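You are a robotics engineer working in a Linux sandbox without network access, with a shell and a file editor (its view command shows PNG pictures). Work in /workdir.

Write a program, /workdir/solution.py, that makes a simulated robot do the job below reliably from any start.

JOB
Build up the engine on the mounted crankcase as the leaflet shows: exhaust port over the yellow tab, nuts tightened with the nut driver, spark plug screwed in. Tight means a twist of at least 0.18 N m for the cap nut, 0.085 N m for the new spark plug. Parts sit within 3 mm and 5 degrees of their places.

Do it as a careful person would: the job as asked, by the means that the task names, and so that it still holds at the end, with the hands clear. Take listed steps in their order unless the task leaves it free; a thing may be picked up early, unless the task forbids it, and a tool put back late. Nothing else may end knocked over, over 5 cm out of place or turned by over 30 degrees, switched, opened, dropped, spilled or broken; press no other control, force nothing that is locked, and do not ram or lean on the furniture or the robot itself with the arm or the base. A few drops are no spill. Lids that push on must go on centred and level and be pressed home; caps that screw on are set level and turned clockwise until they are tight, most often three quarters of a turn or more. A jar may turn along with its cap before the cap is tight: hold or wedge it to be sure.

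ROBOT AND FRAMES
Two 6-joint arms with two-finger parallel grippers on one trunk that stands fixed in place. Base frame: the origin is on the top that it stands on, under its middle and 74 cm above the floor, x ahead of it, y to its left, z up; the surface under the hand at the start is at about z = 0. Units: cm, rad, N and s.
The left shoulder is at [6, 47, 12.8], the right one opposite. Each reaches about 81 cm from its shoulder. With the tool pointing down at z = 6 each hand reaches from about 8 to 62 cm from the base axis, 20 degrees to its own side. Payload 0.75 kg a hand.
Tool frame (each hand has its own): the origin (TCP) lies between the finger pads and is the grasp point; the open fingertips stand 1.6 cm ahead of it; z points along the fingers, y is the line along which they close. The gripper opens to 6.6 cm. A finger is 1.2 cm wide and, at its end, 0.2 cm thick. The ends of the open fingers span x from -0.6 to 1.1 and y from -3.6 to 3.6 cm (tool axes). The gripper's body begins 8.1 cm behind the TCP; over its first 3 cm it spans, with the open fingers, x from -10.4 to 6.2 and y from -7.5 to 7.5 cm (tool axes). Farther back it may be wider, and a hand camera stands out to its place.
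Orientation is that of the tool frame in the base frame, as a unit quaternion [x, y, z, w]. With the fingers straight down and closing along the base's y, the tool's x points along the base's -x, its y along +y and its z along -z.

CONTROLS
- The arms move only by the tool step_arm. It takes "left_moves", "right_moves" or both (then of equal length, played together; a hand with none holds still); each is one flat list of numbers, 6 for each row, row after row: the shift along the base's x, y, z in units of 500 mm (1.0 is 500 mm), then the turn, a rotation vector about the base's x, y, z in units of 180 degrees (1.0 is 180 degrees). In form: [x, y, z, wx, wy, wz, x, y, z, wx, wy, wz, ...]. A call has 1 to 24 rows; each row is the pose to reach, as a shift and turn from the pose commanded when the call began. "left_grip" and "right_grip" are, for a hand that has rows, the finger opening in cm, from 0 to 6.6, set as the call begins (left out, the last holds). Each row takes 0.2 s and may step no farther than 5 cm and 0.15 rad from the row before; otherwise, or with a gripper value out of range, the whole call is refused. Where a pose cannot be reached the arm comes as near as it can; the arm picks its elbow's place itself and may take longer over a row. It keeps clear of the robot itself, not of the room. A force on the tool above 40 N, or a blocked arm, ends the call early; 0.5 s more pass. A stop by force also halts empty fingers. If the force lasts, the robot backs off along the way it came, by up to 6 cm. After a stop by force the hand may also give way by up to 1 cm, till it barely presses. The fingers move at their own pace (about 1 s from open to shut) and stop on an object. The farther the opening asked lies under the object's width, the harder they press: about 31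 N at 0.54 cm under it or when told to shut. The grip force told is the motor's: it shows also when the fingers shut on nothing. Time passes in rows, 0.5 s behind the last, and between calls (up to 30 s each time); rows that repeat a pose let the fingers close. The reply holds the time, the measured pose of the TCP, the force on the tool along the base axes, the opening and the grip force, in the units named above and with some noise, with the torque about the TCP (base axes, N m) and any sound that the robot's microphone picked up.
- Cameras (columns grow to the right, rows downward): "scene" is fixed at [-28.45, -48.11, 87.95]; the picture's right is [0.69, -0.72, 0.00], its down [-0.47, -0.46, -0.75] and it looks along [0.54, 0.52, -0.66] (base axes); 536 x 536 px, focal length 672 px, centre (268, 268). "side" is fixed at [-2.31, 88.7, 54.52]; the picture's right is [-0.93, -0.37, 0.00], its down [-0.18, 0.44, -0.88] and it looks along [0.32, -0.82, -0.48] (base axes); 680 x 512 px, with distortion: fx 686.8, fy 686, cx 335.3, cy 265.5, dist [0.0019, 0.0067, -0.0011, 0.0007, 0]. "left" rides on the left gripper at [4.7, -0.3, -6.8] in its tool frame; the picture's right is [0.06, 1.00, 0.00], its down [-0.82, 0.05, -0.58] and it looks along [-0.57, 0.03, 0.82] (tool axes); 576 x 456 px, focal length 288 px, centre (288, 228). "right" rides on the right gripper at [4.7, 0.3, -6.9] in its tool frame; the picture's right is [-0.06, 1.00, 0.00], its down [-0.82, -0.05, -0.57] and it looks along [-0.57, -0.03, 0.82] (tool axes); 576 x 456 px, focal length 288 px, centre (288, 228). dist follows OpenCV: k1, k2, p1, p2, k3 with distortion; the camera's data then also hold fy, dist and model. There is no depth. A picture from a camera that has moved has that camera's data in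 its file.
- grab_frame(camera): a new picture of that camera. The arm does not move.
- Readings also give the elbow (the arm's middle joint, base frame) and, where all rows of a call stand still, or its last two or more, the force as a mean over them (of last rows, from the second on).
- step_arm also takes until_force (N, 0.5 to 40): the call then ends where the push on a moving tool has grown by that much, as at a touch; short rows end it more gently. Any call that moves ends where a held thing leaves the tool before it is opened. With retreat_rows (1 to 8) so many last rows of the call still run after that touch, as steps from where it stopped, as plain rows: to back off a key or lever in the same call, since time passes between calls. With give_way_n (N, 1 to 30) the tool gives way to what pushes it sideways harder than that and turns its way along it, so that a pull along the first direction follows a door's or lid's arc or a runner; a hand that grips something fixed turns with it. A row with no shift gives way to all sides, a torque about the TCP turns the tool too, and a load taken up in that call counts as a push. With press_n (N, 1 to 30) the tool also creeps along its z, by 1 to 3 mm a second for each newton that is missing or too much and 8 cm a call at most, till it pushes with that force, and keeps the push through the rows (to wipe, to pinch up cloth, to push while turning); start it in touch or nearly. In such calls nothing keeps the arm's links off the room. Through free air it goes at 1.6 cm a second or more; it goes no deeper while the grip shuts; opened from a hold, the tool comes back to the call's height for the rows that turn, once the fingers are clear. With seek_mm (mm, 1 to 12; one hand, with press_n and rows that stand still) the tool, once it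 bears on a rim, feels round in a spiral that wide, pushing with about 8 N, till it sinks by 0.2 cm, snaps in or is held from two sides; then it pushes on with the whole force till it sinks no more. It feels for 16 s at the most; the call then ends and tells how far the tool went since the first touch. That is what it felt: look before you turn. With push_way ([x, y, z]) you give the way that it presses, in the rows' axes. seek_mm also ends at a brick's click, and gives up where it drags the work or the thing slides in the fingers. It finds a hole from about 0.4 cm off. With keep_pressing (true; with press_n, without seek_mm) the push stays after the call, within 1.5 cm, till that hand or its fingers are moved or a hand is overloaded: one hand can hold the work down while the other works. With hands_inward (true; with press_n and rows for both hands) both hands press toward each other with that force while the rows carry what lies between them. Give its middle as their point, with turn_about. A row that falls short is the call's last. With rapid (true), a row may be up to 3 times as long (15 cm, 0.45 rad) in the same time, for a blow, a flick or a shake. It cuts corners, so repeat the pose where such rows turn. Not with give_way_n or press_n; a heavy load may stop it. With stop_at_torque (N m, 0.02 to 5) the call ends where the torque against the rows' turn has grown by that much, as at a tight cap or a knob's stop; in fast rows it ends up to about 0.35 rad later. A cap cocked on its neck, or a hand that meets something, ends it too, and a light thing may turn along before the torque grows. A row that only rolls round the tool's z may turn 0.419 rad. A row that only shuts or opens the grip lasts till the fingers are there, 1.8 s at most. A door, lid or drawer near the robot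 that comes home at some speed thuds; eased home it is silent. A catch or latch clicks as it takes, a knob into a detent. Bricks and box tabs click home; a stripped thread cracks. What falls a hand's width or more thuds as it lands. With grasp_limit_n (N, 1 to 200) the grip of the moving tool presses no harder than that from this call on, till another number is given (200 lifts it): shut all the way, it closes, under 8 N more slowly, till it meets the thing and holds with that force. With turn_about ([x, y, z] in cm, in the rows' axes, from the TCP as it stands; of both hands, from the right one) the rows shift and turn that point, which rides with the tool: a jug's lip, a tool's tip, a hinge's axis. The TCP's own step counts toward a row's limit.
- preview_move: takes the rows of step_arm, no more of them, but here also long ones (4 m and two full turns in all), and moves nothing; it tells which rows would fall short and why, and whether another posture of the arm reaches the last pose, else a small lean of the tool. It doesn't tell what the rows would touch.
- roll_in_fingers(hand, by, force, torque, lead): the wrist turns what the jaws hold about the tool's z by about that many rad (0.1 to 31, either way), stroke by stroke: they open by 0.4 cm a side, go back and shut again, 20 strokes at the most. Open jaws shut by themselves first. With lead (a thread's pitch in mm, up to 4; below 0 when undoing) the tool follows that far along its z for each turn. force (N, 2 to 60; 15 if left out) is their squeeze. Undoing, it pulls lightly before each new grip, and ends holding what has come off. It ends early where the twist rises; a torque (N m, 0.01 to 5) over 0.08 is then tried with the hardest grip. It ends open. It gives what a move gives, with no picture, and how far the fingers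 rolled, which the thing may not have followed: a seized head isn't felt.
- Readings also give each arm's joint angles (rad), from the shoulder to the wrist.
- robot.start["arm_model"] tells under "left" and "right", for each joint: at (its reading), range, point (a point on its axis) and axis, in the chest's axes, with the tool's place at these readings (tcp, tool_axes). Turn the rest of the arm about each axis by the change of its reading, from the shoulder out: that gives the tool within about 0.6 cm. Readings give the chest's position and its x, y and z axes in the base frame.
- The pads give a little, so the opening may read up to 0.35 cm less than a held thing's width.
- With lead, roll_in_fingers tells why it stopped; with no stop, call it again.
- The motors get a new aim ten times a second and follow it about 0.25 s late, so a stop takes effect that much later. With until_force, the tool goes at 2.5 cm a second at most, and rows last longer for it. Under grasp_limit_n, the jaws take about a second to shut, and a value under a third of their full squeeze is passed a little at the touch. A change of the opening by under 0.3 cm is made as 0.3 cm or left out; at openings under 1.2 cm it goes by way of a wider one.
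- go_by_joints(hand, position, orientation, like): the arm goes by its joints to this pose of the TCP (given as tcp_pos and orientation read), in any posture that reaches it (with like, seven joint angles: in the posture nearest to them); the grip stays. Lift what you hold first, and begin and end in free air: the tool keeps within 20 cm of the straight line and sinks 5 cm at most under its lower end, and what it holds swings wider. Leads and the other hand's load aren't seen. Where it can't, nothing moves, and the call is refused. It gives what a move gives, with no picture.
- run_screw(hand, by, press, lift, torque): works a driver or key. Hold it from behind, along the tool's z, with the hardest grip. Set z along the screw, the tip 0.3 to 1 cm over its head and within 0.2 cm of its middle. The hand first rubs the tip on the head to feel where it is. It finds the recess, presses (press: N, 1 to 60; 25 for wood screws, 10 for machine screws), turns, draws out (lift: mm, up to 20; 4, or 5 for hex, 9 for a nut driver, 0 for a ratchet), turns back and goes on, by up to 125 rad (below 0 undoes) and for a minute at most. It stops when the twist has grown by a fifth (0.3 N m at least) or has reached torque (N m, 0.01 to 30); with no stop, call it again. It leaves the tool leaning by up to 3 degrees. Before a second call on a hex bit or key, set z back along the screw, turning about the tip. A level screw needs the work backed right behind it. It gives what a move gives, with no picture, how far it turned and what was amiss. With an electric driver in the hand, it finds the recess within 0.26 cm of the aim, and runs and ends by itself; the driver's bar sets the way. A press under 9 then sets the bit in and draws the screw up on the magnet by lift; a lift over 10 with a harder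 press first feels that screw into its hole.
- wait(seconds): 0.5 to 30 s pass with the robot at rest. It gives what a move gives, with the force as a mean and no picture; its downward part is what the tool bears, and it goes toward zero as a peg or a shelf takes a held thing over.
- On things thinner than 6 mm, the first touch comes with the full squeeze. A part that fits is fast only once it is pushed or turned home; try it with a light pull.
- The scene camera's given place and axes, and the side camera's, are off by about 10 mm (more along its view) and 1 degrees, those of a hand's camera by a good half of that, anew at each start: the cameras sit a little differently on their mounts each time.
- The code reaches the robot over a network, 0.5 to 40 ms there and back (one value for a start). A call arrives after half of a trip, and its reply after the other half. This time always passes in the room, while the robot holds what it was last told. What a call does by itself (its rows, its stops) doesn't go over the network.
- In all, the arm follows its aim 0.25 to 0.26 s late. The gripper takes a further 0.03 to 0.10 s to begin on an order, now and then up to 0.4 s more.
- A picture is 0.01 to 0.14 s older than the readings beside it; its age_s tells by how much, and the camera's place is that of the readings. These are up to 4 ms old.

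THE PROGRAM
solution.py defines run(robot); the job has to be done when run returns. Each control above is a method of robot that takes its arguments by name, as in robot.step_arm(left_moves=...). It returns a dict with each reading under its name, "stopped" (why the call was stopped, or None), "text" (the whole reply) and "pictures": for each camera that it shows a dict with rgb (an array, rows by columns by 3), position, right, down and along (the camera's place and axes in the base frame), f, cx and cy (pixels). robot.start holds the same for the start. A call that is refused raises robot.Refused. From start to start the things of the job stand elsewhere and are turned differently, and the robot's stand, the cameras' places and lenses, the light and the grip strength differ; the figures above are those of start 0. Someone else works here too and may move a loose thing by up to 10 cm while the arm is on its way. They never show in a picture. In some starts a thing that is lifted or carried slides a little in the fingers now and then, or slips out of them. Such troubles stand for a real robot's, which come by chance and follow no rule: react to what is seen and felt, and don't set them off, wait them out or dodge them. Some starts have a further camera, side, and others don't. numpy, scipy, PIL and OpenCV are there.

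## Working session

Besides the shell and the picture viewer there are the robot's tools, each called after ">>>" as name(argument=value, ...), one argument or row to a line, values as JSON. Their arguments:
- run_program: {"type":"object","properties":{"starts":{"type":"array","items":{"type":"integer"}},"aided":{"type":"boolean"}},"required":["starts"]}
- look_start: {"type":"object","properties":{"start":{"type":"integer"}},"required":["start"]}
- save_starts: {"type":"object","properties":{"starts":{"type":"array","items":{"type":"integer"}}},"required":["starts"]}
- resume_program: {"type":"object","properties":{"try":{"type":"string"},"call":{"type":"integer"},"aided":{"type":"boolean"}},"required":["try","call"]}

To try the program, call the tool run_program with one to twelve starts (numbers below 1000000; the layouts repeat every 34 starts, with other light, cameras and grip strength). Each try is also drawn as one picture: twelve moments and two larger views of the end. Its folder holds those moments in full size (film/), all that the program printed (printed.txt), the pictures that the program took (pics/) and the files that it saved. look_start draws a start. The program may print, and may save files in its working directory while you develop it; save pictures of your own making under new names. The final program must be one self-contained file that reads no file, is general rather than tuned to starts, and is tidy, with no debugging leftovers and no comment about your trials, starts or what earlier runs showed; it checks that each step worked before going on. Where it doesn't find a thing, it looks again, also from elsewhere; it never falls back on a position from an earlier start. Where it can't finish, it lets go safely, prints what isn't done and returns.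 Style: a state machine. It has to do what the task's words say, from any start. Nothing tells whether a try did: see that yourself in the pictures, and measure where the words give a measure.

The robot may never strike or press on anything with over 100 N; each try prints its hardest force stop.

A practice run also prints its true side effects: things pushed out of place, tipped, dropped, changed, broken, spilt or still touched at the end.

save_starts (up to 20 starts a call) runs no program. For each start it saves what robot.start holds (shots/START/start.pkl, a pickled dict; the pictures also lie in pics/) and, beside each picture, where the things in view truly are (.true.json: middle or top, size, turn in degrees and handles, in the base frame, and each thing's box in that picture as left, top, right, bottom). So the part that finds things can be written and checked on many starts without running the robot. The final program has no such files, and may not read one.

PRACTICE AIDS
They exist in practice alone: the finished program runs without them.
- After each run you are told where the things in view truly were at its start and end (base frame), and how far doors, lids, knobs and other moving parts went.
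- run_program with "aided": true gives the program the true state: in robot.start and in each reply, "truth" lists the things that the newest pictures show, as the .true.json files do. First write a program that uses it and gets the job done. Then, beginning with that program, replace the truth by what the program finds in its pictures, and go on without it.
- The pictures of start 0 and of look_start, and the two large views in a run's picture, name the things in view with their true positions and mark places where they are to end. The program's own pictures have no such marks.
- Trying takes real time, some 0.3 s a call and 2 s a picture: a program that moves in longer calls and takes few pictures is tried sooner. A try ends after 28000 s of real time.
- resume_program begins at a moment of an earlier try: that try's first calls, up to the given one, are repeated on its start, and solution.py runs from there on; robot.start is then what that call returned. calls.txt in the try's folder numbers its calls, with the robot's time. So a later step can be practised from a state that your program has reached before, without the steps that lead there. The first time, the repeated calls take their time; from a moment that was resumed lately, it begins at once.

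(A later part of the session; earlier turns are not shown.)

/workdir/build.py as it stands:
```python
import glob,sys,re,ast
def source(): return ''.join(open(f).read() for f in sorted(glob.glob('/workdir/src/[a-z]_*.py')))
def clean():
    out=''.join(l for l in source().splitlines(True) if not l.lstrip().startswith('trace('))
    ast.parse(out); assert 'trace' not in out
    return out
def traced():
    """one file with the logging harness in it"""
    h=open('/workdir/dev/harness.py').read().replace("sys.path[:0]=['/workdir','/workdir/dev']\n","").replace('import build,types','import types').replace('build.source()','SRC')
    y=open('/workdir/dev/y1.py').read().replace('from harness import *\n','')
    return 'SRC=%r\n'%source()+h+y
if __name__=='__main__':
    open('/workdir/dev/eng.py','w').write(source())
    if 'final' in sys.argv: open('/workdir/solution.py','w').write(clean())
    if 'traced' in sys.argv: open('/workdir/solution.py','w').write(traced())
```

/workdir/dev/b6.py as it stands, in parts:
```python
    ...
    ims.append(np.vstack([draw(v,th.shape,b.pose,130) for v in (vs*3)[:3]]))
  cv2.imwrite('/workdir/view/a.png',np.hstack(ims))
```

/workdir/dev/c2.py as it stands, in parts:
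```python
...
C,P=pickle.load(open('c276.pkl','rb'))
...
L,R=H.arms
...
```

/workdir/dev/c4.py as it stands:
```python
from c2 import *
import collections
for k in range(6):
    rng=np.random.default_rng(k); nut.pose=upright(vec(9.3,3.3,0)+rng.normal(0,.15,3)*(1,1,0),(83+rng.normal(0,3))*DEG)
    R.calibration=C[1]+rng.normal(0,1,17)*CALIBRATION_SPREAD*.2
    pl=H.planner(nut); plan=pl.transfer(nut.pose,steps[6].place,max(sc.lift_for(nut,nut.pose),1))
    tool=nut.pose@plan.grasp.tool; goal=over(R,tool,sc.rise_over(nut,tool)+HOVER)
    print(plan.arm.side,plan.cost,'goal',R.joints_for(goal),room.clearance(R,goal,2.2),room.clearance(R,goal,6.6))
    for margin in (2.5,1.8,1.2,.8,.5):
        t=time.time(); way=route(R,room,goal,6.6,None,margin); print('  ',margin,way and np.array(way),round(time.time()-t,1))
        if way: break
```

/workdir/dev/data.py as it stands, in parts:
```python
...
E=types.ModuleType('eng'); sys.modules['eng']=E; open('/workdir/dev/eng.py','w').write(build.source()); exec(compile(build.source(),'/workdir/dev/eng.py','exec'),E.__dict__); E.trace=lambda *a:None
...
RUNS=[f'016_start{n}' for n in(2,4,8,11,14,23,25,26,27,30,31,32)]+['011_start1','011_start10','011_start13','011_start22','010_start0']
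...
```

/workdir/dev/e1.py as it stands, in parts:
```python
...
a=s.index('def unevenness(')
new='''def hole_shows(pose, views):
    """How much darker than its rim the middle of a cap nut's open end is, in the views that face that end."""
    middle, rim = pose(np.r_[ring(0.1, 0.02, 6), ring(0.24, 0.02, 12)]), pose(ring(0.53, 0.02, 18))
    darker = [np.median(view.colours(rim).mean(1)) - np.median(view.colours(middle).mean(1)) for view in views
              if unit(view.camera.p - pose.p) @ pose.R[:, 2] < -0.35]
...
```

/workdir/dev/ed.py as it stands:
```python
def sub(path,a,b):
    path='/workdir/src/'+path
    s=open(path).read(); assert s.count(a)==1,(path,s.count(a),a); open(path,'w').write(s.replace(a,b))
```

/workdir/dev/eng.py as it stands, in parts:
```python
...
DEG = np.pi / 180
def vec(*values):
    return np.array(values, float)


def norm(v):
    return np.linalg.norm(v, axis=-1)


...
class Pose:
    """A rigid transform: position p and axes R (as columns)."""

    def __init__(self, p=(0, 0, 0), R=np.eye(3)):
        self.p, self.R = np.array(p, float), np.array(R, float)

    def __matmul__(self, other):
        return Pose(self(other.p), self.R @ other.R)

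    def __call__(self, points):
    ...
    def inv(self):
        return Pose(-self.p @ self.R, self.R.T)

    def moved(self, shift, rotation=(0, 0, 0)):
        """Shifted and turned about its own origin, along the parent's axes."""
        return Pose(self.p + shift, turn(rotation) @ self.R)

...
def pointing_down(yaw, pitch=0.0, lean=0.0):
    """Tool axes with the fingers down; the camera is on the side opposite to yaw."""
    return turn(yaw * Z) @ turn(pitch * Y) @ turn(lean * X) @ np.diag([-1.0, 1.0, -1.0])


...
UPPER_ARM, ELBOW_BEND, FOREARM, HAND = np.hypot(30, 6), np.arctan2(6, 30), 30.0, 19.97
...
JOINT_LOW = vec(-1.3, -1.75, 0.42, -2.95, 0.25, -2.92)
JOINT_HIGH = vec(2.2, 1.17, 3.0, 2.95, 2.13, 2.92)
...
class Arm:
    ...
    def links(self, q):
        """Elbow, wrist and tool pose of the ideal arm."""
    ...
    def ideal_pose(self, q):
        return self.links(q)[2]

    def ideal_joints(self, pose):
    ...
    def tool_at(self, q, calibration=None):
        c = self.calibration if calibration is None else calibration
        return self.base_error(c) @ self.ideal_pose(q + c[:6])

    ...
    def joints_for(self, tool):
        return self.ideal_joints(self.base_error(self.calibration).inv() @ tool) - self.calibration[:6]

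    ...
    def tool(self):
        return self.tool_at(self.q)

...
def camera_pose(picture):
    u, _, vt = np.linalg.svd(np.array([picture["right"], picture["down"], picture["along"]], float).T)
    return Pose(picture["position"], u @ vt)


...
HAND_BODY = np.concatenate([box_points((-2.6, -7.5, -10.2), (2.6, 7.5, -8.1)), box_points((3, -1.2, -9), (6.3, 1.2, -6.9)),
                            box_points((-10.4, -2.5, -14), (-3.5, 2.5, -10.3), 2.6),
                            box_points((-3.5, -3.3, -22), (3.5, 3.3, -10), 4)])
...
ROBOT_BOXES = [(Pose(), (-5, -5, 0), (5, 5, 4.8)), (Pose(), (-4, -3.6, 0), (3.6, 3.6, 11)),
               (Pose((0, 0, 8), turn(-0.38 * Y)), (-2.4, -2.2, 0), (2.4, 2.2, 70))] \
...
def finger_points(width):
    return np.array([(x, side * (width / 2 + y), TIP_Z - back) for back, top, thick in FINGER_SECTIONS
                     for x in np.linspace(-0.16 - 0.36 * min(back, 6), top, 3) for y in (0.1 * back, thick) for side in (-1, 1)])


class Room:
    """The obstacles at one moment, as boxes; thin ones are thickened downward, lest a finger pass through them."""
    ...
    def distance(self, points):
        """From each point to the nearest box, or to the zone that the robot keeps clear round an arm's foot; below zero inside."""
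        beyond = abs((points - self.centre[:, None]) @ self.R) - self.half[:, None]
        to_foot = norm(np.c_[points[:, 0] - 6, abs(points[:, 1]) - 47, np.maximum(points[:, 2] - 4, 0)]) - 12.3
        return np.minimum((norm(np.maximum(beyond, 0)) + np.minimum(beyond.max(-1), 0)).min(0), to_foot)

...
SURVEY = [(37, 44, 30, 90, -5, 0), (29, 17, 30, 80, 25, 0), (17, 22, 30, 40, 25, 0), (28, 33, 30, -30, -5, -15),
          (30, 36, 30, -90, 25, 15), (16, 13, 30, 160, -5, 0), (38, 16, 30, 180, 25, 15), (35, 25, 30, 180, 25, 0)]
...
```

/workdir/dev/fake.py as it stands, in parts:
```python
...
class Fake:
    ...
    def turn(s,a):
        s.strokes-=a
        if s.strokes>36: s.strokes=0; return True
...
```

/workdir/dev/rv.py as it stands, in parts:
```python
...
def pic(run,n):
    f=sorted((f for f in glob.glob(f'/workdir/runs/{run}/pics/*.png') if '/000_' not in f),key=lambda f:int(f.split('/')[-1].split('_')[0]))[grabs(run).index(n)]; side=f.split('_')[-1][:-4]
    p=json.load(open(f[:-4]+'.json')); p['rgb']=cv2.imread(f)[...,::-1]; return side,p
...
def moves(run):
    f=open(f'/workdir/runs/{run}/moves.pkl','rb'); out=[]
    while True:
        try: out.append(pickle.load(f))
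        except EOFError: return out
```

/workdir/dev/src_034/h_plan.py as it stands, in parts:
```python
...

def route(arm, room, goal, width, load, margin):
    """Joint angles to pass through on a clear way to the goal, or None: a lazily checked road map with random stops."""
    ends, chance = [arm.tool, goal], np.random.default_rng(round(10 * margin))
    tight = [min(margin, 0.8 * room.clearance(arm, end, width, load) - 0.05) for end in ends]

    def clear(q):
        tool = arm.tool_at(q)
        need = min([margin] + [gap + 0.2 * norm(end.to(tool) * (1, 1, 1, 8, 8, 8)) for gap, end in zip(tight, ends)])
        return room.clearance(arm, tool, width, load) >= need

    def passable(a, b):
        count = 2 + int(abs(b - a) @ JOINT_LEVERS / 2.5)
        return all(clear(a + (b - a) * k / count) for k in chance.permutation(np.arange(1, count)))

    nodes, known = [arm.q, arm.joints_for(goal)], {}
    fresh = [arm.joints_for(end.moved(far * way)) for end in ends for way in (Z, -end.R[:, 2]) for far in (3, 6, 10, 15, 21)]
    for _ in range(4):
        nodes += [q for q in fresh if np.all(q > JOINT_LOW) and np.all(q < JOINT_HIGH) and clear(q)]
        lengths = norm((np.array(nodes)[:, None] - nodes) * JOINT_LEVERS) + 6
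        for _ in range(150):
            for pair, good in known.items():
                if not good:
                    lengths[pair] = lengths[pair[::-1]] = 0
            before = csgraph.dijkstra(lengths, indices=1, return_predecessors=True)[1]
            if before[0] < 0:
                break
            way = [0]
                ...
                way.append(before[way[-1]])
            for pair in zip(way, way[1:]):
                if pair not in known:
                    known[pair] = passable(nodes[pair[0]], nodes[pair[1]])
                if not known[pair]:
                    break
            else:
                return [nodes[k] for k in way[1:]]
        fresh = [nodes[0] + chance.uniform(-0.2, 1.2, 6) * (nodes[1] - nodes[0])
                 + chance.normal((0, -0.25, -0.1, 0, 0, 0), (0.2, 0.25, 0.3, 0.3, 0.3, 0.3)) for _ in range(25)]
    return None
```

```bash
cd /workdir/dev; cat > c5.py <<'E'
from c2 import *
q0=R.q; goal=vec(1.38,.66,1.17,.28,1.46,-2.0); ch=np.random.default_rng(0)
Q=[q0+ch.uniform(-.2,1.2,6)*(goal-q0)+ch.normal((0,-.25,-.1,0,0,0),(.2,.25,.3,.3,.3,.3)) for _ in range(3000)]
Q=[q for q in Q if np.all(q>JOINT_LOW) and np.all(q<JOINT_HIGH)]
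bad=[q for q in Q if abs(R.joints_for(R.tool_at(q))-q).max()>.05]
rad=lambda q:UPPER_ARM*np.sin(q[1]+ELBOW_BEND)+FOREARM*np.sin(q[1]+q[2])
print(len(Q),len(bad),max(map(rad,bad)),np.mean([rad(q)<10 for q in Q]))
seen=vec(-.887,-.412,1.351,-.946,2.19,-.555)
b=min(bad,key=lambda q:norm(R.joints_for(R.tool_at(q))-seen)); print(b,R.joints_for(R.tool_at(b)))
print('park radial',rad(q0),[round(rad(L.joints_for(Pose((x,y,z),pointing_down(yaw*DEG,p*DEG,l*DEG)))),1) for x,y,z,yaw,p,l in SURVEY])
run='034_start278'; ims=[]
for n in (268,272,280,284,287,296):
    side,p=pic(run,n); print(n,side,np.array(p['position']),np.array(p['along']))
    im=np.ascontiguousarray(p['rgb'][...,::-1]); cv2.putText(im,'%d %s'%(n,side),(5,20),0,.7,(0,255,255),2); ims.append(im)
cv2.imwrite('/workdir/view/a.png',np.vstack([np.hstack(ims[:3]),np.hstack(ims[3:])]))
E
python3 c5.py; for f in ../runs/02[4-9]*/log.txt ../runs/030*/log.txt; do grep -H "passed its limit\|blocked" $f | cut -c1-150 | sed 's/...runs.//; s/.log.txt//'; done
```

```text
2670 308 -0.2959783686776998 0.20636704119850188
[ 1.6  -0.89  1.02  0.69  1.9  -1.16] [-1.54 -0.33  1.02 -2.02  2.47 -0.42]
park radial 24.25959595255545 [np.float64(31.7), np.float64(33.3), np.float64(26.8), np.float64(25.2), np.float64(27.4), np.float64(37.2), np.float64(35.7), np.float64(30.7)]
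268 left [20.37  9.5  16.29] [ 0.23 -0.52 -0.82]
272 right [24.59  2.39 14.36] [-0.28  0.21 -0.94]
280 right [24.42  2.22 11.51] [-0.28  0.21 -0.94]
284 right [ -8.02 -13.51  59.25] [-0.25  0.96  0.1 ]
287 right [24.52 -9.02 28.98] [-0.32  0.04 -0.95]
296 right [24.51 -9.38 26.19] [-0.32  0.06 -0.95]
024_start144:[287 521s]   > step_arm {} | stopped in row 1 (right hand): the force on the tool passed its limit at 46 N (the readings 
024_start150:[337 611s]   > step_arm {} | stopped in row 9 (left hand): the force on the tool passed its limit at 47 N (the readings a
025_start181:[343 565s]   > step_arm {} | stopped in row 3 (right hand): the force on the tool passed its limit at 40 N (the readings 
027_start212:[310 528s]   > step_arm {} | stopped in row 3 (right hand): the force on the tool passed its limit at 40 N (the readings 
030_start241:[409 690s]   > step_arm {} | stopped in row 2 (right hand): the force on the tool passed its limit at 40 N (the readings 
030_start612:[217 382s]   > step_arm {} | stopped in row 5 (left hand): the force on the tool passed its limit at 40 N (the readings a
```

View /workdir/view/a.png

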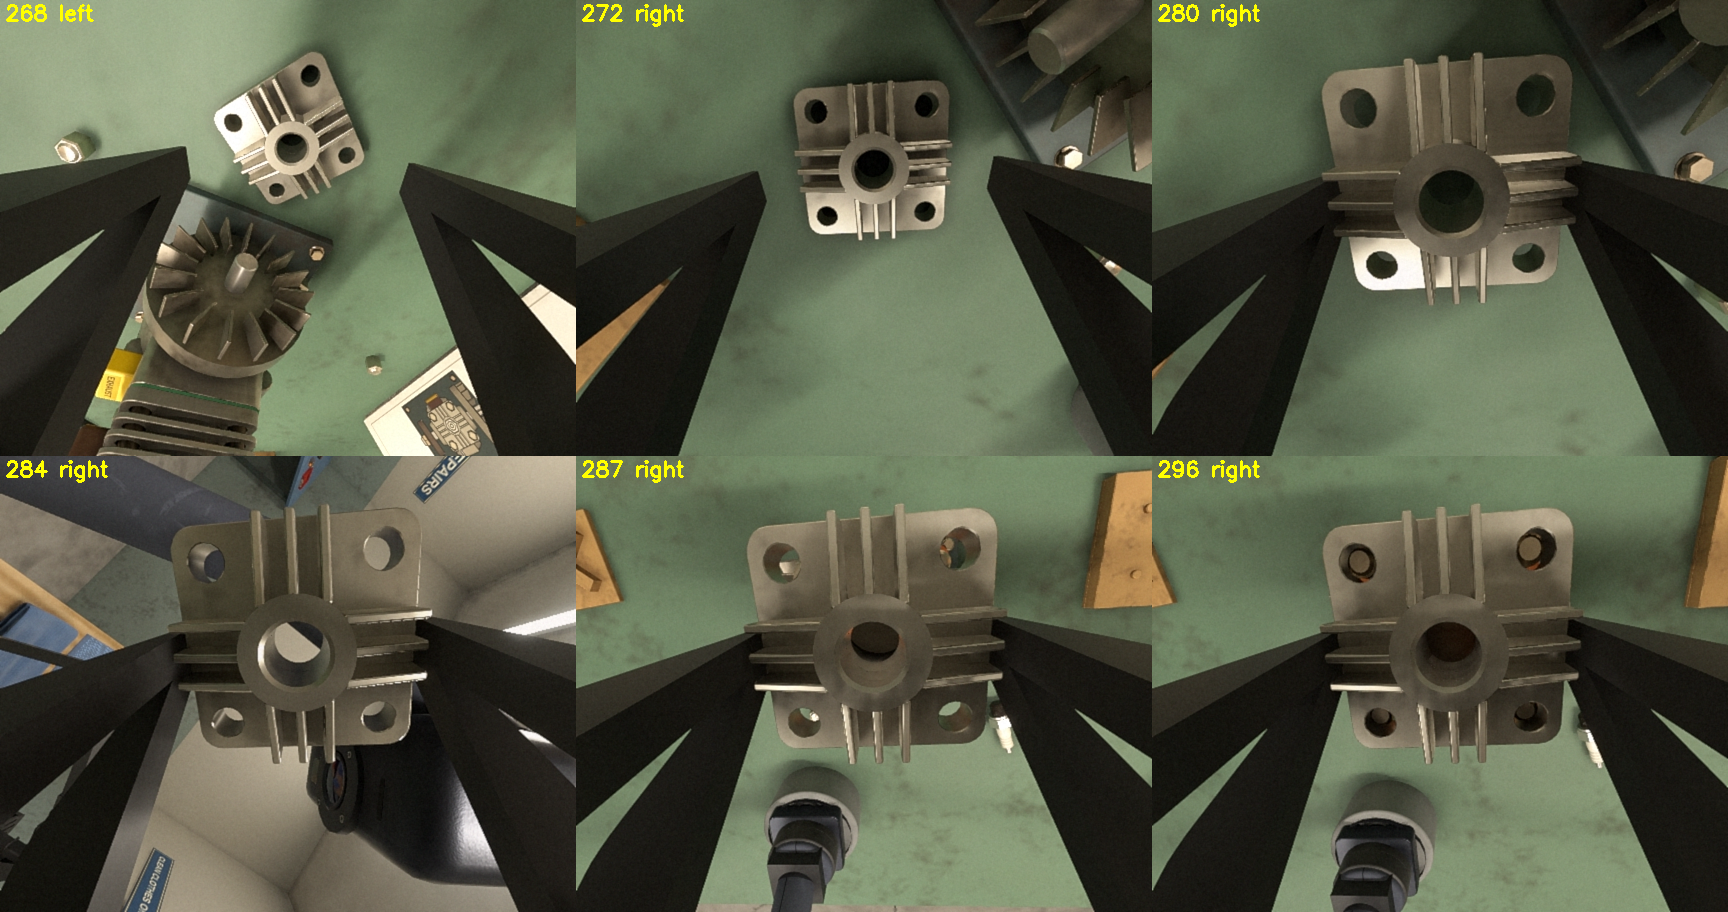

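```bash
cd /workdir/dev; cat > c6.py <<'E'
from c2 import *
run='034_start278'
rad=lambda q:UPPER_ARM*np.sin(q[1]+ELBOW_BEND)+FOREARM*np.sin(q[1]+q[2])
for n in (280,284,287):
    side,p=pic(run,n); tool=camera_pose(p)@R.mount.inv(); q=R.ideal_joints(tool); print(n,tool.p,tool.R[:,2],q,rad(q),R.links(q)[:2], Room(ROBOT_BOXES).distance(tool(np.r_[HAND_BODY,finger_points(6)])).min())
# how high and how far back did free swings of the traced runs go?
for d in sorted(glob.glob('/workdir/runs/02[4-9]*')+glob.glob('/workdir/runs/030*')):
    run=d.split('/')[-1]
    try: M=moves(run)
    except Exception as e: continue
    for m in M:
        a=H.arms[m['side']=='right']; P=np.array([a.ideal_pose(q).p for q in m['aims']]); r=min(map(rad,m['aims']))
        if P[:,2].max()>44 or r<14 or P[:,0].min()<-3: print(run,m['n'],m['side'],'z',P[:,2].max().round(),'x',P[:,0].min().round(),'rad',round(r))
E
python3 c6.py
```

```text
280 [22.18  3.89  3.68] [ 0.17 -0.19 -0.97] [ 1.34  0.86  0.88 -0.21  1.56 -1.12] 56.1961817957843 (array([ 12.02, -21.08,  27.9 ]), array([18.71,  7.74, 22.96])) 9.698028782646537
284 [-10.16  -5.51  60.  ] [-0.66  0.71 -0.26] [1.68 0.08 0.61 0.65 1.28 0.5 ] 27.572998646611623 (array([  5.08, -38.65,  42.22]), array([  2.97, -19.59,  65.29])) 6.08478982669766
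287 [21.96 -8.7  21.07] [ 0.28 -0.01 -0.96] [ 1.31  0.13  1.49 -0.28  1.46 -1.78] 39.86969670028269 (array([  8.56, -37.43,  41.75]), array([16.3 , -8.48, 40.22])) 13.983599766577935
024_start137 381 right z 30.0 x 21.0 rad 5
024_start137 383 right z 22.0 x 21.0 rad 6
024_start137 384 right z 22.0 x 21.0 rad 7
024_start138 592 right z 49.0 x 26.0 rad 29
024_start138 593 right z 47.0 x 26.0 rad 30
024_start139 436 right z 27.0 x 23.0 rad 8
024_start139 438 right z 21.0 x 23.0 rad 8
024_start139 439 right z 22.0 x 24.0 rad 10
024_start141 184 left z 23.0 x -10.0 rad 34
024_start141 185 left z 20.0 x -10.0 rad 38
024_start141 186 left z 17.0 x -9.0 rad 38
024_start141 187 left z 14.0 x -8.0 rad 38
024_start141 189 left z 14.0 x -4.0 rad 24
024_start141 314 left z 57.0 x 10.0 rad 33
024_start141 316 left z 54.0 x 17.0 rad 35
024_start141 612 left z 49.0 x 13.0 rad 26
024_start141 613 left z 47.0 x 14.0 rad 29
024_start141 722 left z 44.0 x 24.0 rad 11
024_start141 723 left z 41.0 x 26.0 rad 13
024_start144 111 left z 14.0 x -5.0 rad 33
024_start144 357 right z 30.0 x 24.0 rad 10
024_start144 359 right z 23.0 x 24.0 rad 11
024_start144 360 right z 23.0 x 24.0 rad 11
024_start148 247 right z 45.0 x 33.0 rad 39
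024_start148 468 right z 28.0 x 27.0 rad 13
024_start148 469 right z 18.0 x 28.0 rad 13
024_start148 471 right z 22.0 x 28.0 rad 13
024_start148 494 right z 48.0 x 15.0 rad 27
024_start148 495 right z 46.0 x 16.0 rad 30
024_start148 644 right z 45.0 x 19.0 rad 33
024_start148 645 right z 44.0 x 20.0 rad 34
024_start148 715 right z 46.0 x 21.0 rad 33
024_start148 752 right z 45.0 x 20.0 rad 33
024_start150 283 left z 51.0 x 6.0 rad 25
024_start150 284 left z 48.0 x 8.0 rad 29
024_start159 262 left z 58.0 x 17.0 rad 23
024_start159 263 left z 54.0 x 18.0 rad 27
024_start159 412 right z 30.0 x 24.0 rad 10
024_start159 414 right z 24.0 x 25.0 rad 11
024_start159 415 right z 24.0 x 25.0 rad 12
024_start159 607 left z 48.0 x 19.0 rad 32
024_start159 608 left z 46.0 x 21.0 rad 34
024_start165 328 right z 31.0 x 18.0 rad 4
024_start165 330 right z 21.0 x 19.0 rad 4
024_start165 331 right z 21.0 x 19.0 rad 5
024_start167 110 left z 11.0 x -4.0 rad 22
024_start167 331 right z 30.0 x 20.0 rad 6
024_start167 333 right z 21.0 x 20.0 rad 6
024_start167 335 right z 21.0 x 21.0 rad 8
025_start174 491 left z 48.0 x 20.0 rad 30
025_start174 492 left z 46.0 x 20.0 rad 32
025_start176 218 right z 45.0 x 23.0 rad 25
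025_start177 334 left z 51.0 x 31.0 rad 25
025_start177 336 left z 49.0 x 31.0 rad 28
025_start177 377 left z 51.0 x 33.0 rad 22
025_start177 379 left z 49.0 x 26.0 rad 24
025_start177 387 left z 46.0 x 28.0 rad 33
025_start177 500 left z 46.0 x 25.0 rad 32
025_start180 368 right z 26.0 x 28.0 rad 13
025_start180 370 right z 22.0 x 28.0 rad 13
025_start180 393 right z 56.0 x 29.0 rad 26
025_start180 394 right z 54.0 x 29.0 rad 27
025_start180 462 right z 50.0 x 30.0 rad 29
025_start180 463 right z 49.0 x 31.0 rad 31
025_start180 499 right z 46.0 x 25.0 rad 34
025_start180 528 right z 46.0 x 21.0 rad 32
025_start181 382 right z 50.0 x 17.0 rad 25
025_start181 383 right z 47.0 x 20.0 rad 29
025_start181 577 right z 46.0 x 25.0 rad 31
025_start183 363 right z 26.0 x 27.0 rad 14
025_start183 365 right z 21.0 x 27.0 rad 14
025_start183 513 right z 52.0 x 30.0 rad 24
025_start183 515 right z 50.0 x 29.0 rad 27
025_start183 550 right z 45.0 x 21.0 rad 33
025_start183 678 right z 47.0 x 32.0 rad 41
025_start183 680 right z 46.0 x 31.0 rad 41
025_start194 251 right z 49.0 x 41.0 rad 37
025_start194 253 right z 46.0 x 30.0 rad 39
025_start194 722 right z 46.0 x 31.0 rad 39
025_start197 338 right z 32.0 x 17.0 rad 4
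025_start197 340 right z 21.0 x 17.0 rad 4
025_start197 341 right z 21.0 x 18.0 rad 5
025_start197 417 left z 48.0 x 13.0 rad 33
025_start197 418 left z 45.0 x 14.0 rad 35
025_start197 443 left z 47.0 x 15.0 rad 31
025_start202 674 right z 49.0 x 21.0 rad 33
025_start202 675 right z 45.0 x 23.0 rad 35
027_start212 108 left z 11.0 x -5.0 rad 32
027_start212 110 left z 13.0 x -3.0 rad 31
027_start212 351 right z 28.0 x 20.0 rad 9
027_start212 353 right z 28.0 x 23.0 rad 10
027_start212 354 right z 27.0 x 23.0 rad 11
027_start212 438 left z 45.0 x 6.0 rad 33
027_start212 439 left z 44.0 x 8.0 rad 30
027_start219 337 right z 27.0 x 25.0 rad 10
027_start219 338 right z 19.0 x 25.0 rad 10
027_start219 340 right z 19.0 x 26.0 rad 13
027_start219 462 right z 47.0 x 24.0 rad 33
027_start220 402 right z 49.0 x 10.0 rad 25
027_start220 403 right z 47.0 x 12.0 rad 28
027_start220 536 right z 48.0 x 11.0 rad 33
027_start220 537 right z 45.0 x 13.0 rad 35
027_start220 572 right z 46.0 x 10.0 rad 33
027_start220 632 right z 48.0 x 21.0 rad 31
027_start220 633 right z 47.0 x 21.0 rad 32
027_start221 122 right z 44.0 x 22.0 rad 33
027_start221 337 right z 27.0 x 23.0 rad 8
027_start221 339 right z 18.0 x 24.0 rad 11
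027_start221 349 right z 19.0 x 21.0 rad 7
027_start221 351 right z 21.0 x 21.0 rad 7
027_start221 352 right z 21.0 x 21.0 rad 8
027_start221 528 right z 46.0 x 26.0 rad 29
027_start221 592 right z 49.0 x 29.0 rad 28
027_start221 593 right z 46.0 x 30.0 rad 31
027_start223 380 right z 27.0 x 24.0 rad 10
027_start223 382 right z 23.0 x 24.0 rad 10
027_start223 383 right z 23.0 x 25.0 rad 11
027_start225 327 right z 28.0 x 27.0 rad 14
027_start225 329 right z 22.0 x 29.0 rad 14
027_start225 689 left z 44.0 x 18.0 rad 26
027_start226 297 left z 65.0 x 27.0 rad 5
027_start226 299 left z 63.0 x 10.0 rad 8
027_start226 459 right z 49.0 x 16.0 rad 33
027_start226 460 right z 45.0 x 18.0 rad 35
027_start226 529 left z 48.0 x 10.0 rad 33
027_start226 530 left z 46.0 x 11.0 rad 35
027_start227 315 left z 48.0 x 14.0 rad 19
027_start227 316 left z 46.0 x 15.0 rad 24
027_start227 405 right z 30.0 x 25.0 rad 11
027_start227 407 right z 21.0 x 25.0 rad 11
027_start227 408 right z 21.0 x 25.0 rad 12
027_start230 526 right z 50.0 x 30.0 rad 29
027_start230 527 right z 47.0 x 32.0 rad 33
027_start230 568 right z 46.0 x 24.0 rad 33
027_start230 599 right z 47.0 x 21.0 rad 32
027_start230 600 right z 45.0 x 22.0 rad 34
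027_start232 603 right z 47.0 x 14.0 rad 34
027_start232 604 right z 44.0 x 16.0 rad 36
027_start232 632 right z 50.0 x 25.0 rad 29
027_start232 633 right z 48.0 x 25.0 rad 30
027_start232 668 right z 46.0 x 19.0 rad 33
027_start232 734 right z 46.0 x 26.0 rad 35
027_start237 272 right z 57.0 x 31.0 rad 26
027_start237 273 right z 54.0 x 35.0 rad 28
027_start237 372 right z 48.0 x 22.0 rad 29
027_start237 373 right z 47.0 x 23.0 rad 30
027_start237 668 right z 49.0 x 25.0 rad 44
027_start237 669 right z 46.0 x 26.0 rad 44
030_start239 353 right z 30.0 x 22.0 rad 7
030_start239 355 right z 22.0 x 22.0 rad 8
030_start240 354 right z 47.0 x 1.0 rad 43
030_start240 355 right z 45.0 x 3.0 rad 45
030_start241 434 right z 28.0 x 24.0 rad 9
030_start241 435 right z 18.0 x 24.0 rad 9
030_start241 437 right z 24.0 x 24.0 rad 9
030_start241 438 right z 23.0 x 24.0 rad 10
030_start241 467 right z 53.0 x 29.0 rad 30
030_start241 468 right z 50.0 x 29.0 rad 33
030_start241 858 right z 45.0 x 31.0 rad 35
030_start243 115 left z 19.0 x -10.0 rad 31
030_start243 116 left z 17.0 x -10.0 rad 33
030_start243 118 left z 32.0 x -16.0 rad 26
030_start243 120 left z 30.0 x -15.0 rad 27
030_start243 493 left z 54.0 x 31.0 rad 16
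030_start243 494 left z 52.0 x 19.0 rad 20
030_start243 734 right z 48.0 x 27.0 rad 11
030_start243 735 right z 47.0 x 24.0 rad 16
030_start252 477 right z 20.0 x 11.0 rad 12
030_start252 478 right z 17.0 x 11.0 rad 13
030_start256 372 right z 45.0 x 21.0 rad 32
030_start261 411 right z 31.0 x 25.0 rad 11
030_start261 412 right z 18.0 x 26.0 rad 12
030_start261 414 right z 20.0 x 26.0 rad 12
030_start261 415 right z 20.0 x 26.0 rad 13
030_start261 617 left z 47.0 x 19.0 rad 33
030_start261 618 left z 45.0 x 21.0 rad 34
030_start261 783 right z 13.0 x 30.0 rad 13
030_start261 788 right z 15.0 x 30.0 rad 14
030_start261 789 right z 14.0 x 30.0 rad 14
030_start261 800 right z 13.0 x 30.0 rad 13
030_start261 861 right z 47.0 x 16.0 rad 30
030_start261 862 right z 45.0 x 24.0 rad 20
030_start263 511 left z 48.0 x 24.0 rad 32
030_start263 512 left z 44.0 x 27.0 rad 35
030_start263 575 left z 49.0 x 29.0 rad 28
030_start263 576 left z 46.0 x 30.0 rad 31
030_start267 392 right z 31.0 x 19.0 rad 4
030_start267 395 right z 19.0 x 20.0 rad 7
030_start267 406 right z 20.0 x 19.0 rad 4
030_start267 408 right z 21.0 x 19.0 rad 4
030_start267 409 right z 21.0 x 19.0 rad 5
030_start612 727 left z 48.0 x 17.0 rad 24
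030_start612 728 left z 44.0 x 18.0 rad 31
030_start782 541 left z 48.0 x 28.0 rad 31
030_start782 542 left z 45.0 x 28.0 rad 33
```

View /workdir/runs/034_start278/film.png

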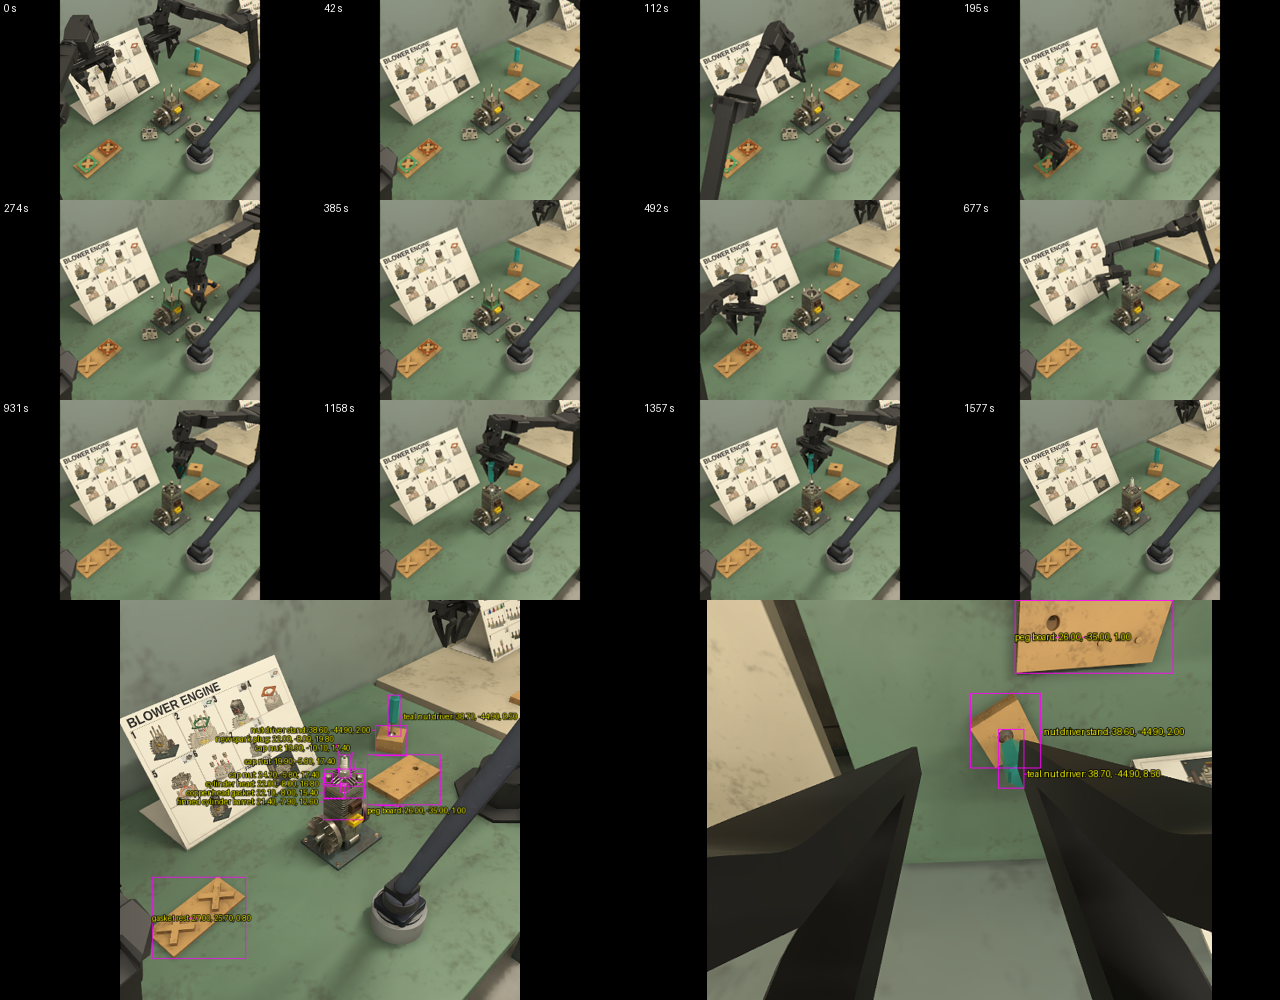

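```bash
cd /workdir/dev; python3 - <<'E'
from ed import sub
sub('h_plan.py',"""               (Pose((0, 0, 8), turn(-0.38 * Y)), (-2.4, -2.2, 0), (2.4, 2.2, 70))] \\
""","""               (Pose((0, 0, 8), turn(-0.38 * Y)), (-2.4, -2.2, 0), (2.4, 2.2, 70)), (Pose(), (-40, -14, 52), (0, 14, 95))] \\
""")
sub('h_plan.py',"""def route(arm, room, goal, width, load, margin):
""","""def modest(arm, q):
    \"\"\"Whether a posture has the wrist well ahead of the shoulder's axis, and the hand low and pointing downward.\"\"\"
    _, wrist, tool = arm.links(q)
    return (wrist - arm.shoulder) @ turn(arm.sign * q[0] * Z) @ X > 12 and tool.p[2] < 50 and tool.R[2, 2] < -0.3


def route(arm, room, goal, width, load, margin):
""")
sub('h_plan.py',"""    fresh = [arm.joints_for(end.moved(far * way)) for end in ends for way in (Z, -end.R[:, 2]) for far in (3, 6, 10, 15, 21)]
""","""    fresh = [arm.joints_for(end.moved(far * way)) for end in ends for way in (Z, -end.R[:, 2]) for far in (3, 6, 10, 15, 21)]
    raised = [q - vec(0, angle, 0, 0, 0, 0) for q in nodes for angle in (0.08, 0.17, 0.28, 0.4)]
    fresh += [q for q in raised if modest(arm, q)]
""")
sub('h_plan.py',"""        fresh = [nodes[0] + chance.uniform(-0.2, 1.2, 6) * (nodes[1] - nodes[0])
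                 + chance.normal((0, -0.25, -0.1, 0, 0, 0), (0.2, 0.25, 0.3, 0.3, 0.3, 0.3)) for _ in range(25)]
""","""        drawn = [nodes[0] + chance.uniform(-0.2, 1.2, 6) * (nodes[1] - nodes[0])
                 + chance.normal((0, -0.25, -0.1, 0, 0, 0), (0.2, 0.25, 0.3, 0.3, 0.3, 0.3)) for _ in range(150)]
        fresh = [q for q in drawn if modest(arm, q)][:25]
""")
E
sed -n 1,200p fake.py
```

```text
"""kinematic mock of the robot, to shake out the code paths"""
from v3 import *
import os
class Refused(Exception): pass
PS=Scene.port_shows
class Fake:
    Refused=Refused
    def __init__(s,arms):
        s.A={a.side:a for a in arms}; s.t=0; s.n=0; s.w={'left':6.6,'right':6.6}; s.job=None; s.strokes=0; s.M=0
        s.aim={k:Pose((30,47*(1 if k=='left' else -1),32),pointing_down(0)) for k in s.A}; s.q={k:a.ideal_joints(s.aim[k]) for k,a in s.A.items()}; s.start=s.reply(); s.start['pictures']={k:s.pic(k) for k in s.A}; s.low=99
    def pic(s,k):
        c=s.A[k].ideal_pose(s.q[k])@s.A[k].mount
        return dict(rgb=np.zeros((456,576,3),np.uint8),position=c.p,right=c.R[:,0],down=c.R[:,1],along=c.R[:,2])
    def reply(s,stop=None):
        o=dict(stopped=stop,text='',time=s.t)
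        for k,a in s.A.items():
            q=s.q[k]; o.update({k+'_joint angles':np.insert(q,2,0),k+'_tcp_pos':a.ideal_pose(q).p,k+'_width':s.w[k],k+'_moment':[0,0,s.M],k+'_wrist_force':[0,0,0]})
        return o
    def goto(s,k,aim):
        a=s.A[k]; want=a.ideal_joints(aim); lo,hi=a.lag_band(s.q[k]); s.q[k]=np.clip(s.q[k],want-hi,want-lo); s.aim[k]=aim
        if np.any(want<JOINT_LOW-.12) or np.any(want>JOINT_HIGH+.12) or norm(a.ideal_pose(want).p-aim.p)>.05: print('   out of reach',k,want,s.job.steps and s.job.step.words)
    def grab_frame(s,camera): s.t+=.3; return dict(pictures={camera:s.pic(camera)})
    def go_by_joints(s,hand,position,orientation,like): s.goto(hand,Pose(position,Rotation.from_quat(orientation).as_matrix())); s.t+=1; return s.reply()
    def step_arm(s,**a):
        k='left' if 'left_moves' in a else 'right'; rows=np.reshape(a[k+'_moves'],(-1,6))*vec(50,50,50,np.pi,np.pi,np.pi); base=last=s.aim[k]; m=3 if a.get('rapid') else 1; s.n+=1
        assert 1<=len(rows)<=24
        if k+'_grip' in a: s.w[k]=a[k+'_grip'] or s.want-.05; s.M=0 if a[k+'_grip'] else s.M
        if a.get('grasp_limit_n')==200 and a.get(k+'_grip')==0: s.M=.5
        for i,r in enumerate(rows):
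            p=base.moved(r[:3],r[3:]); d=last.to(p); last=p; s.t+=.2
            if norm(d[:3])>5*m or norm(d[3:])>.15*m: raise Refused('row too long')
            if norm(s.A[k].ideal_joints(p)-s.A[k].ideal_joints(s.aim[k]))>.7: print('   jump',s.job.steps and s.job.step.words,s.A[k].ideal_joints(p),s.A[k].ideal_joints(s.aim[k]))
            s.goto(k,p)
            if 'stop_at_torque' in a and i>3 and s.turn(d[5]): return s.reply('torque')
        s.t+=.5; return s.reply()
    def turn(s,a):
        s.strokes-=a
        if s.strokes>36: s.strokes=0; return True
def go(run,verbose=False):
    sc,arms=build_scene(run)
    for a in arms: a.friction=FRICTION_LAG.copy(); a.bias=np.zeros(3)
    rob=Fake(arms); job=rob.job=Job(rob); H=job.hands
    for a,b in zip(H.arms,arms): a.calibration=b.calibration; a.mount=b.mount
    for a,b in zip(job.scene.things,sc.things): a.pose=b.pose
    H.engine_error={'left':Pose(),'right':Pose()}
    op=Thing.opening
    def opening(s,g): rob.want=g.width; return op(s,g)
    Thing.opening=opening
    tk=Hands.take
    def take(s,th,arm,g): rob.want=g.width; return tk(s,th,arm,g)
    saved=(E.fit_outline,Scene.locate,Scene.tint,E.right_way_round,Hands.resists_pull)
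    E.fit_outline=lambda v,s,p,*a:Fit(p,.8,100); Scene.locate=lambda s,th,c,n=3:Fit(th.pose,.8,100); Scene.tint=lambda *a:1; E.right_way_round=lambda n,v:n.pose; Hands.resists_pull=lambda s:True
    def port(s,pose,views):
        spots = np.array([(-3.3, y, z) for y in (-0.9, -0.3, 0.3, 0.9) for z in (2.3, 2.7)])
        r=PS(s,pose,views); print('   port on engine' if pose.p[2]>5 else '   port on table',r is not None,len(views)); return None if r is None else True
    Scene.port_shows=port
    L=[]; E.trace=(lambda *a:print('%.0f'%rob.t,*a)) if verbose else (lambda *a:L.append(a))
    E.print=lambda *a:print('  ',*a) if not a[0].startswith('Done') else None
    if os.environ.get('X'): __import__(os.environ['X']).install(E,job)
    t0=time.time(); job.run(job.find); print(run,'sim %.0f calls %d cpu %.0f'%(rob.t,rob.n,time.time()-t0),flush=True)
    E.fit_outline,Scene.locate,Scene.tint,E.right_way_round,Hands.resists_pull=saved; Thing.opening=op
if __name__=='__main__':
    for run in RUNS[int(sys.argv[1]):int(sys.argv[2])]: go(run,len(sys.argv)>3)
```

```bash
cd /workdir/dev; cat > xr.py <<'E'
import re,time,numpy as np
def install(E,job):
    if hasattr(E,'route0'): return
    src=open('/workdir/dev/src_034/h_plan.py').read(); exec(src[src.index('def route('):].replace('def route(','def route_old('),E.__dict__)
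    E.route0=E.route
    def route(arm,room,goal,width,load,margin):
        t=time.time(); w=E.route0(arm,room,goal,width,load,margin); t=time.time()-t
        if w is None: print('   NOWAY',margin,'old:',E.route_old(arm,room,goal,width,load,margin) is not None,goal.p,flush=True)
        else:
            Q=[arm.q]+w; P=np.array([arm.tool_at(a+(b-a)*s).p for a,b in zip(Q,Q[1:]) for s in np.linspace(0,1,8)])
            assert all(abs(arm.joints_for(arm.tool_at(q))-q).max()<1e-3 for q in w)
            if P[:,2].max()>45 or t>2.5: print('   high %.0f x %.0f n %d t %.1f'%(P[:,2].max(),P[:,0].min(),len(w),t))
        return w
    E.route=route
E
python3 - <<'E'
from v3 import *
print(list(enumerate(RUNS)))
E
```

```text
[(0, '016_start2'), (1, '016_start4'), (2, '016_start8'), (3, '016_start11'), (4, '016_start14'), (5, '016_start23'), (6, '016_start25'), (7, '016_start26'), (8, '016_start27'), (9, '016_start30'), (10, '016_start31'), (11, '016_start32'), (12, '011_start1'), (13, '011_start10'), (14, '011_start13'), (15, '011_start22'), (16, '010_start0')]
```

```bash
cd /workdir/dev; export OMP_NUM_THREADS=1 OPENBLAS_NUM_THREADS=1 X=xr; (timeout 280 python3 fake.py 0 5 > /tmp/o1 2>&1 & timeout 280 python3 fake.py 8 13 >/tmp/o2 2>&1; wait); cat /tmp/o1 /tmp/o2 | grep -v "port on"
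```

```text
   The engine is built.
016_start2 sim 1009 calls 441 cpu 44
   The engine is built.
016_start4 sim 1003 calls 435 cpu 44
   The engine is built.
016_start8 sim 936 calls 418 cpu 46
   high 45 x 10 n 3 t 1.0
   The engine is built.
016_start11 sim 928 calls 415 cpu 43
   The engine is built.
016_start14 sim 1192 calls 499 cpu 52
   The engine is built.
016_start27 sim 999 calls 435 cpu 37
   The engine is built.
016_start30 sim 979 calls 441 cpu 55
   The engine is built.
016_start31 sim 954 calls 421 cpu 52
```

```bash
cd /workdir/dev; export OMP_NUM_THREADS=1 OPENBLAS_NUM_THREADS=1 X=xr; (timeout 170 python3 -u fake.py 11 12 v > /tmp/o1 2>&1 & (timeout 60 python3 c4.py; timeout 110 python3 -u fake.py 12 13) >/tmp/o2 2>&1; wait); grep "NOWAY\|high\|TROUBLE\|Trouble\|route\|plan\|sim\|built\|Not" /tmp/o1 | cut -c1-150; tail -2 /tmp/o1 | cut -c1-150; grep -v "port on" /tmp/o2
```

```text
3 plan left 1.995669121475217 5.9 0.7290000000000001 tilts 14.890923708796347 14.870024885628196 True
45 plan left 0.7639324990387326 6.0 0.0 tilts 30.09006785868283 29.869417776723612 True
110 plan left 0.5849953072035354 5.9 0.0 tilts 14.966511368957946 14.870024885628196 True
134 plan left 0.2827912491170045 6.0 0.0 tilts 15.027726207872727 14.870024885628196 True
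169 plan right 1.0064194451371062 1.3 0.0 tilts 14.998021093174929 15.185898806581907 True
205 plan right 1.0468264744055995 1.3 0.0 tilts 6.334056861476793e-05 0.22702705785137034 True
242 plan right 1.9810285459488401 1.3 0.405 tilts 29.983076184839256 29.905682447158416 True
284 plan left 10.836488193808764 1.45 3.63 tilts 44.99239625008248 46.920482858129056 False
340 plan right 7.497026526518267 1.45 4.035 tilts 21.090581178999077 74.90513733769178 True
386 plan right 0.28920029934992547 2.58 0.0 tilts 14.96569160243656 14.999999999999995 True
502 plan right 0.6727217954926152 2.58 0.0 tilts 14.999999999999995 14.999999999999995 True
678 plan right 0.6498728293508116 2.58 0.0 tilts 14.999999999999995 14.999999999999995 True
792 plan right 0.5780744697997137 2.58 0.0 tilts 15.000000000000018 14.999999999999995 True
911 plan right 0.5529666793427392 2.58 0.0 tilts 15.00000000000007 14.894748728481249 True
951 plan right 2.833892896886175 2.2 0.9000000000000017 tilts 29.980159679524842 59.99999999999999 True
   The engine is built.
016_start32 sim 1064 calls 470 cpu 133
   The engine is built.
016_start32 sim 1064 calls 470 cpu 133
   The engine is built.
011_start1 sim 1169 calls 493 cpu 42
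```

```bash
cd /workdir/dev; export OMP_NUM_THREADS=1 OPENBLAS_NUM_THREADS=1; sed -i 's/for k in range(6):/for k in map(int,sys.argv[1:]):/' c4.py; (timeout 50 python3 -u c4.py 0 1 3 >/tmp/o1 2>&1 & timeout 50 python3 -u c4.py 2 4 5 > /tmp/o2 2>&1; wait); cat /tmp/o1 /tmp/o2
```

```text
right 2.542378072057006 goal [ 1.38  0.51  1.44  0.3   1.12 -1.16] 1.5872209530261943 1.0985065722424352
   2.5 [[ 1.38  0.11  1.44  0.3   1.12 -1.16]
 [ 1.38  0.45  1.34  0.28  1.28 -1.12]
 [ 1.38  0.51  1.44  0.3   1.12 -1.16]] 1.2
right 2.6180165214305826 goal [1.45 0.85 0.83 0.07 1.75 0.14] 0.8709656611836222 0.2284613268049891
   2.5 [[1.45 0.45 0.83 0.07 1.75 0.14]
 [1.45 0.89 0.66 0.07 1.88 0.14]
 [1.45 0.85 0.83 0.07 1.75 0.14]] 0.9
left 2.5914763326585546 goal [ 1.37  0.49  1.48  0.31  1.11 -1.19] 0.8427717894887501 0.8427717894887501
   2.5 [[ 1.26  0.32  1.06  0.29  1.7  -1.14]
 [ 1.37  0.4   1.12  0.28  1.54 -1.07]
 [ 1.37  0.49  1.48  0.31  1.11 -1.19]] 1.1
right 2.7295662356933272 goal [ 1.37  0.66  1.17  0.28  1.46 -2.02] 0.9073264064981955 0.9073264064981955
   2.5 None 6.9
   1.8 None 6.5
   1.2 [[ 1.47 -0.05  1.54  0.63  1.24 -2.14]
 [ 1.37  0.66  1.17  0.28  1.46 -2.02]] 6.0
right 2.500222032085416 goal [ 1.38  0.51  1.44  0.31  1.14 -1.21] 1.5685427067198108 1.1119015007903865
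   2.5 [[ 1.38  0.11  1.44  0.31  1.14 -1.21]
 [ 1.38  0.45  1.34  0.29  1.3  -1.16]
 [ 1.38  0.51  1.44  0.31  1.14 -1.21]] 1.1
left 2.576968376311184 goal [ 1.37  0.51  1.45  0.32  1.11 -1.21] 1.6914042928348247 1.0329122325484228
   2.5 [[ 1.37  0.11  1.45  0.32  1.11 -1.21]
 [ 1.37  0.44  1.35  0.3   1.27 -1.16]
 [ 1.37  0.51  1.45  0.32  1.11 -1.21]] 1.1
```

```bash
cd /workdir; cp -r src dev/src_037; python3 build.py final; cp solution.py dev/solution_037.py; diff dev/solution_034.py solution.py; awk 'length>140' solution.py | wc -l
```

```text
1028c1028
<                (Pose((0, 0, 8), turn(-0.38 * Y)), (-2.4, -2.2, 0), (2.4, 2.2, 70))] \
---
>                (Pose((0, 0, 8), turn(-0.38 * Y)), (-2.4, -2.2, 0), (2.4, 2.2, 70)), (Pose(), (-40, -14, 52), (0, 14, 95))] \
1098a1099,1104
> def modest(arm, q):
>     """Whether a posture has the wrist well ahead of the shoulder's axis, and the hand low and pointing downward."""
>     _, wrist, tool = arm.links(q)
>     return (wrist - arm.shoulder) @ turn(arm.sign * q[0] * Z) @ X > 12 and tool.p[2] < 50 and tool.R[2, 2] < -0.3
> 
> 
1114a1121,1122
>     raised = [q - vec(0, angle, 0, 0, 0, 0) for q in nodes for angle in (0.08, 0.17, 0.28, 0.4)]
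>     fresh += [q for q in raised if modest(arm, q)]
1135,1136c1143,1145
<         fresh = [nodes[0] + chance.uniform(-0.2, 1.2, 6) * (nodes[1] - nodes[0])
<                  + chance.normal((0, -0.25, -0.1, 0, 0, 0), (0.2, 0.25, 0.3, 0.3, 0.3, 0.3)) for _ in range(25)]
---
>         drawn = [nodes[0] + chance.uniform(-0.2, 1.2, 6) * (nodes[1] - nodes[0])
>                  + chance.normal((0, -0.25, -0.1, 0, 0, 0), (0.2, 0.25, 0.3, 0.3, 0.3, 0.3)) for _ in range(150)]
>         fresh = [q for q in drawn if modest(arm, q)][:25]
0
```

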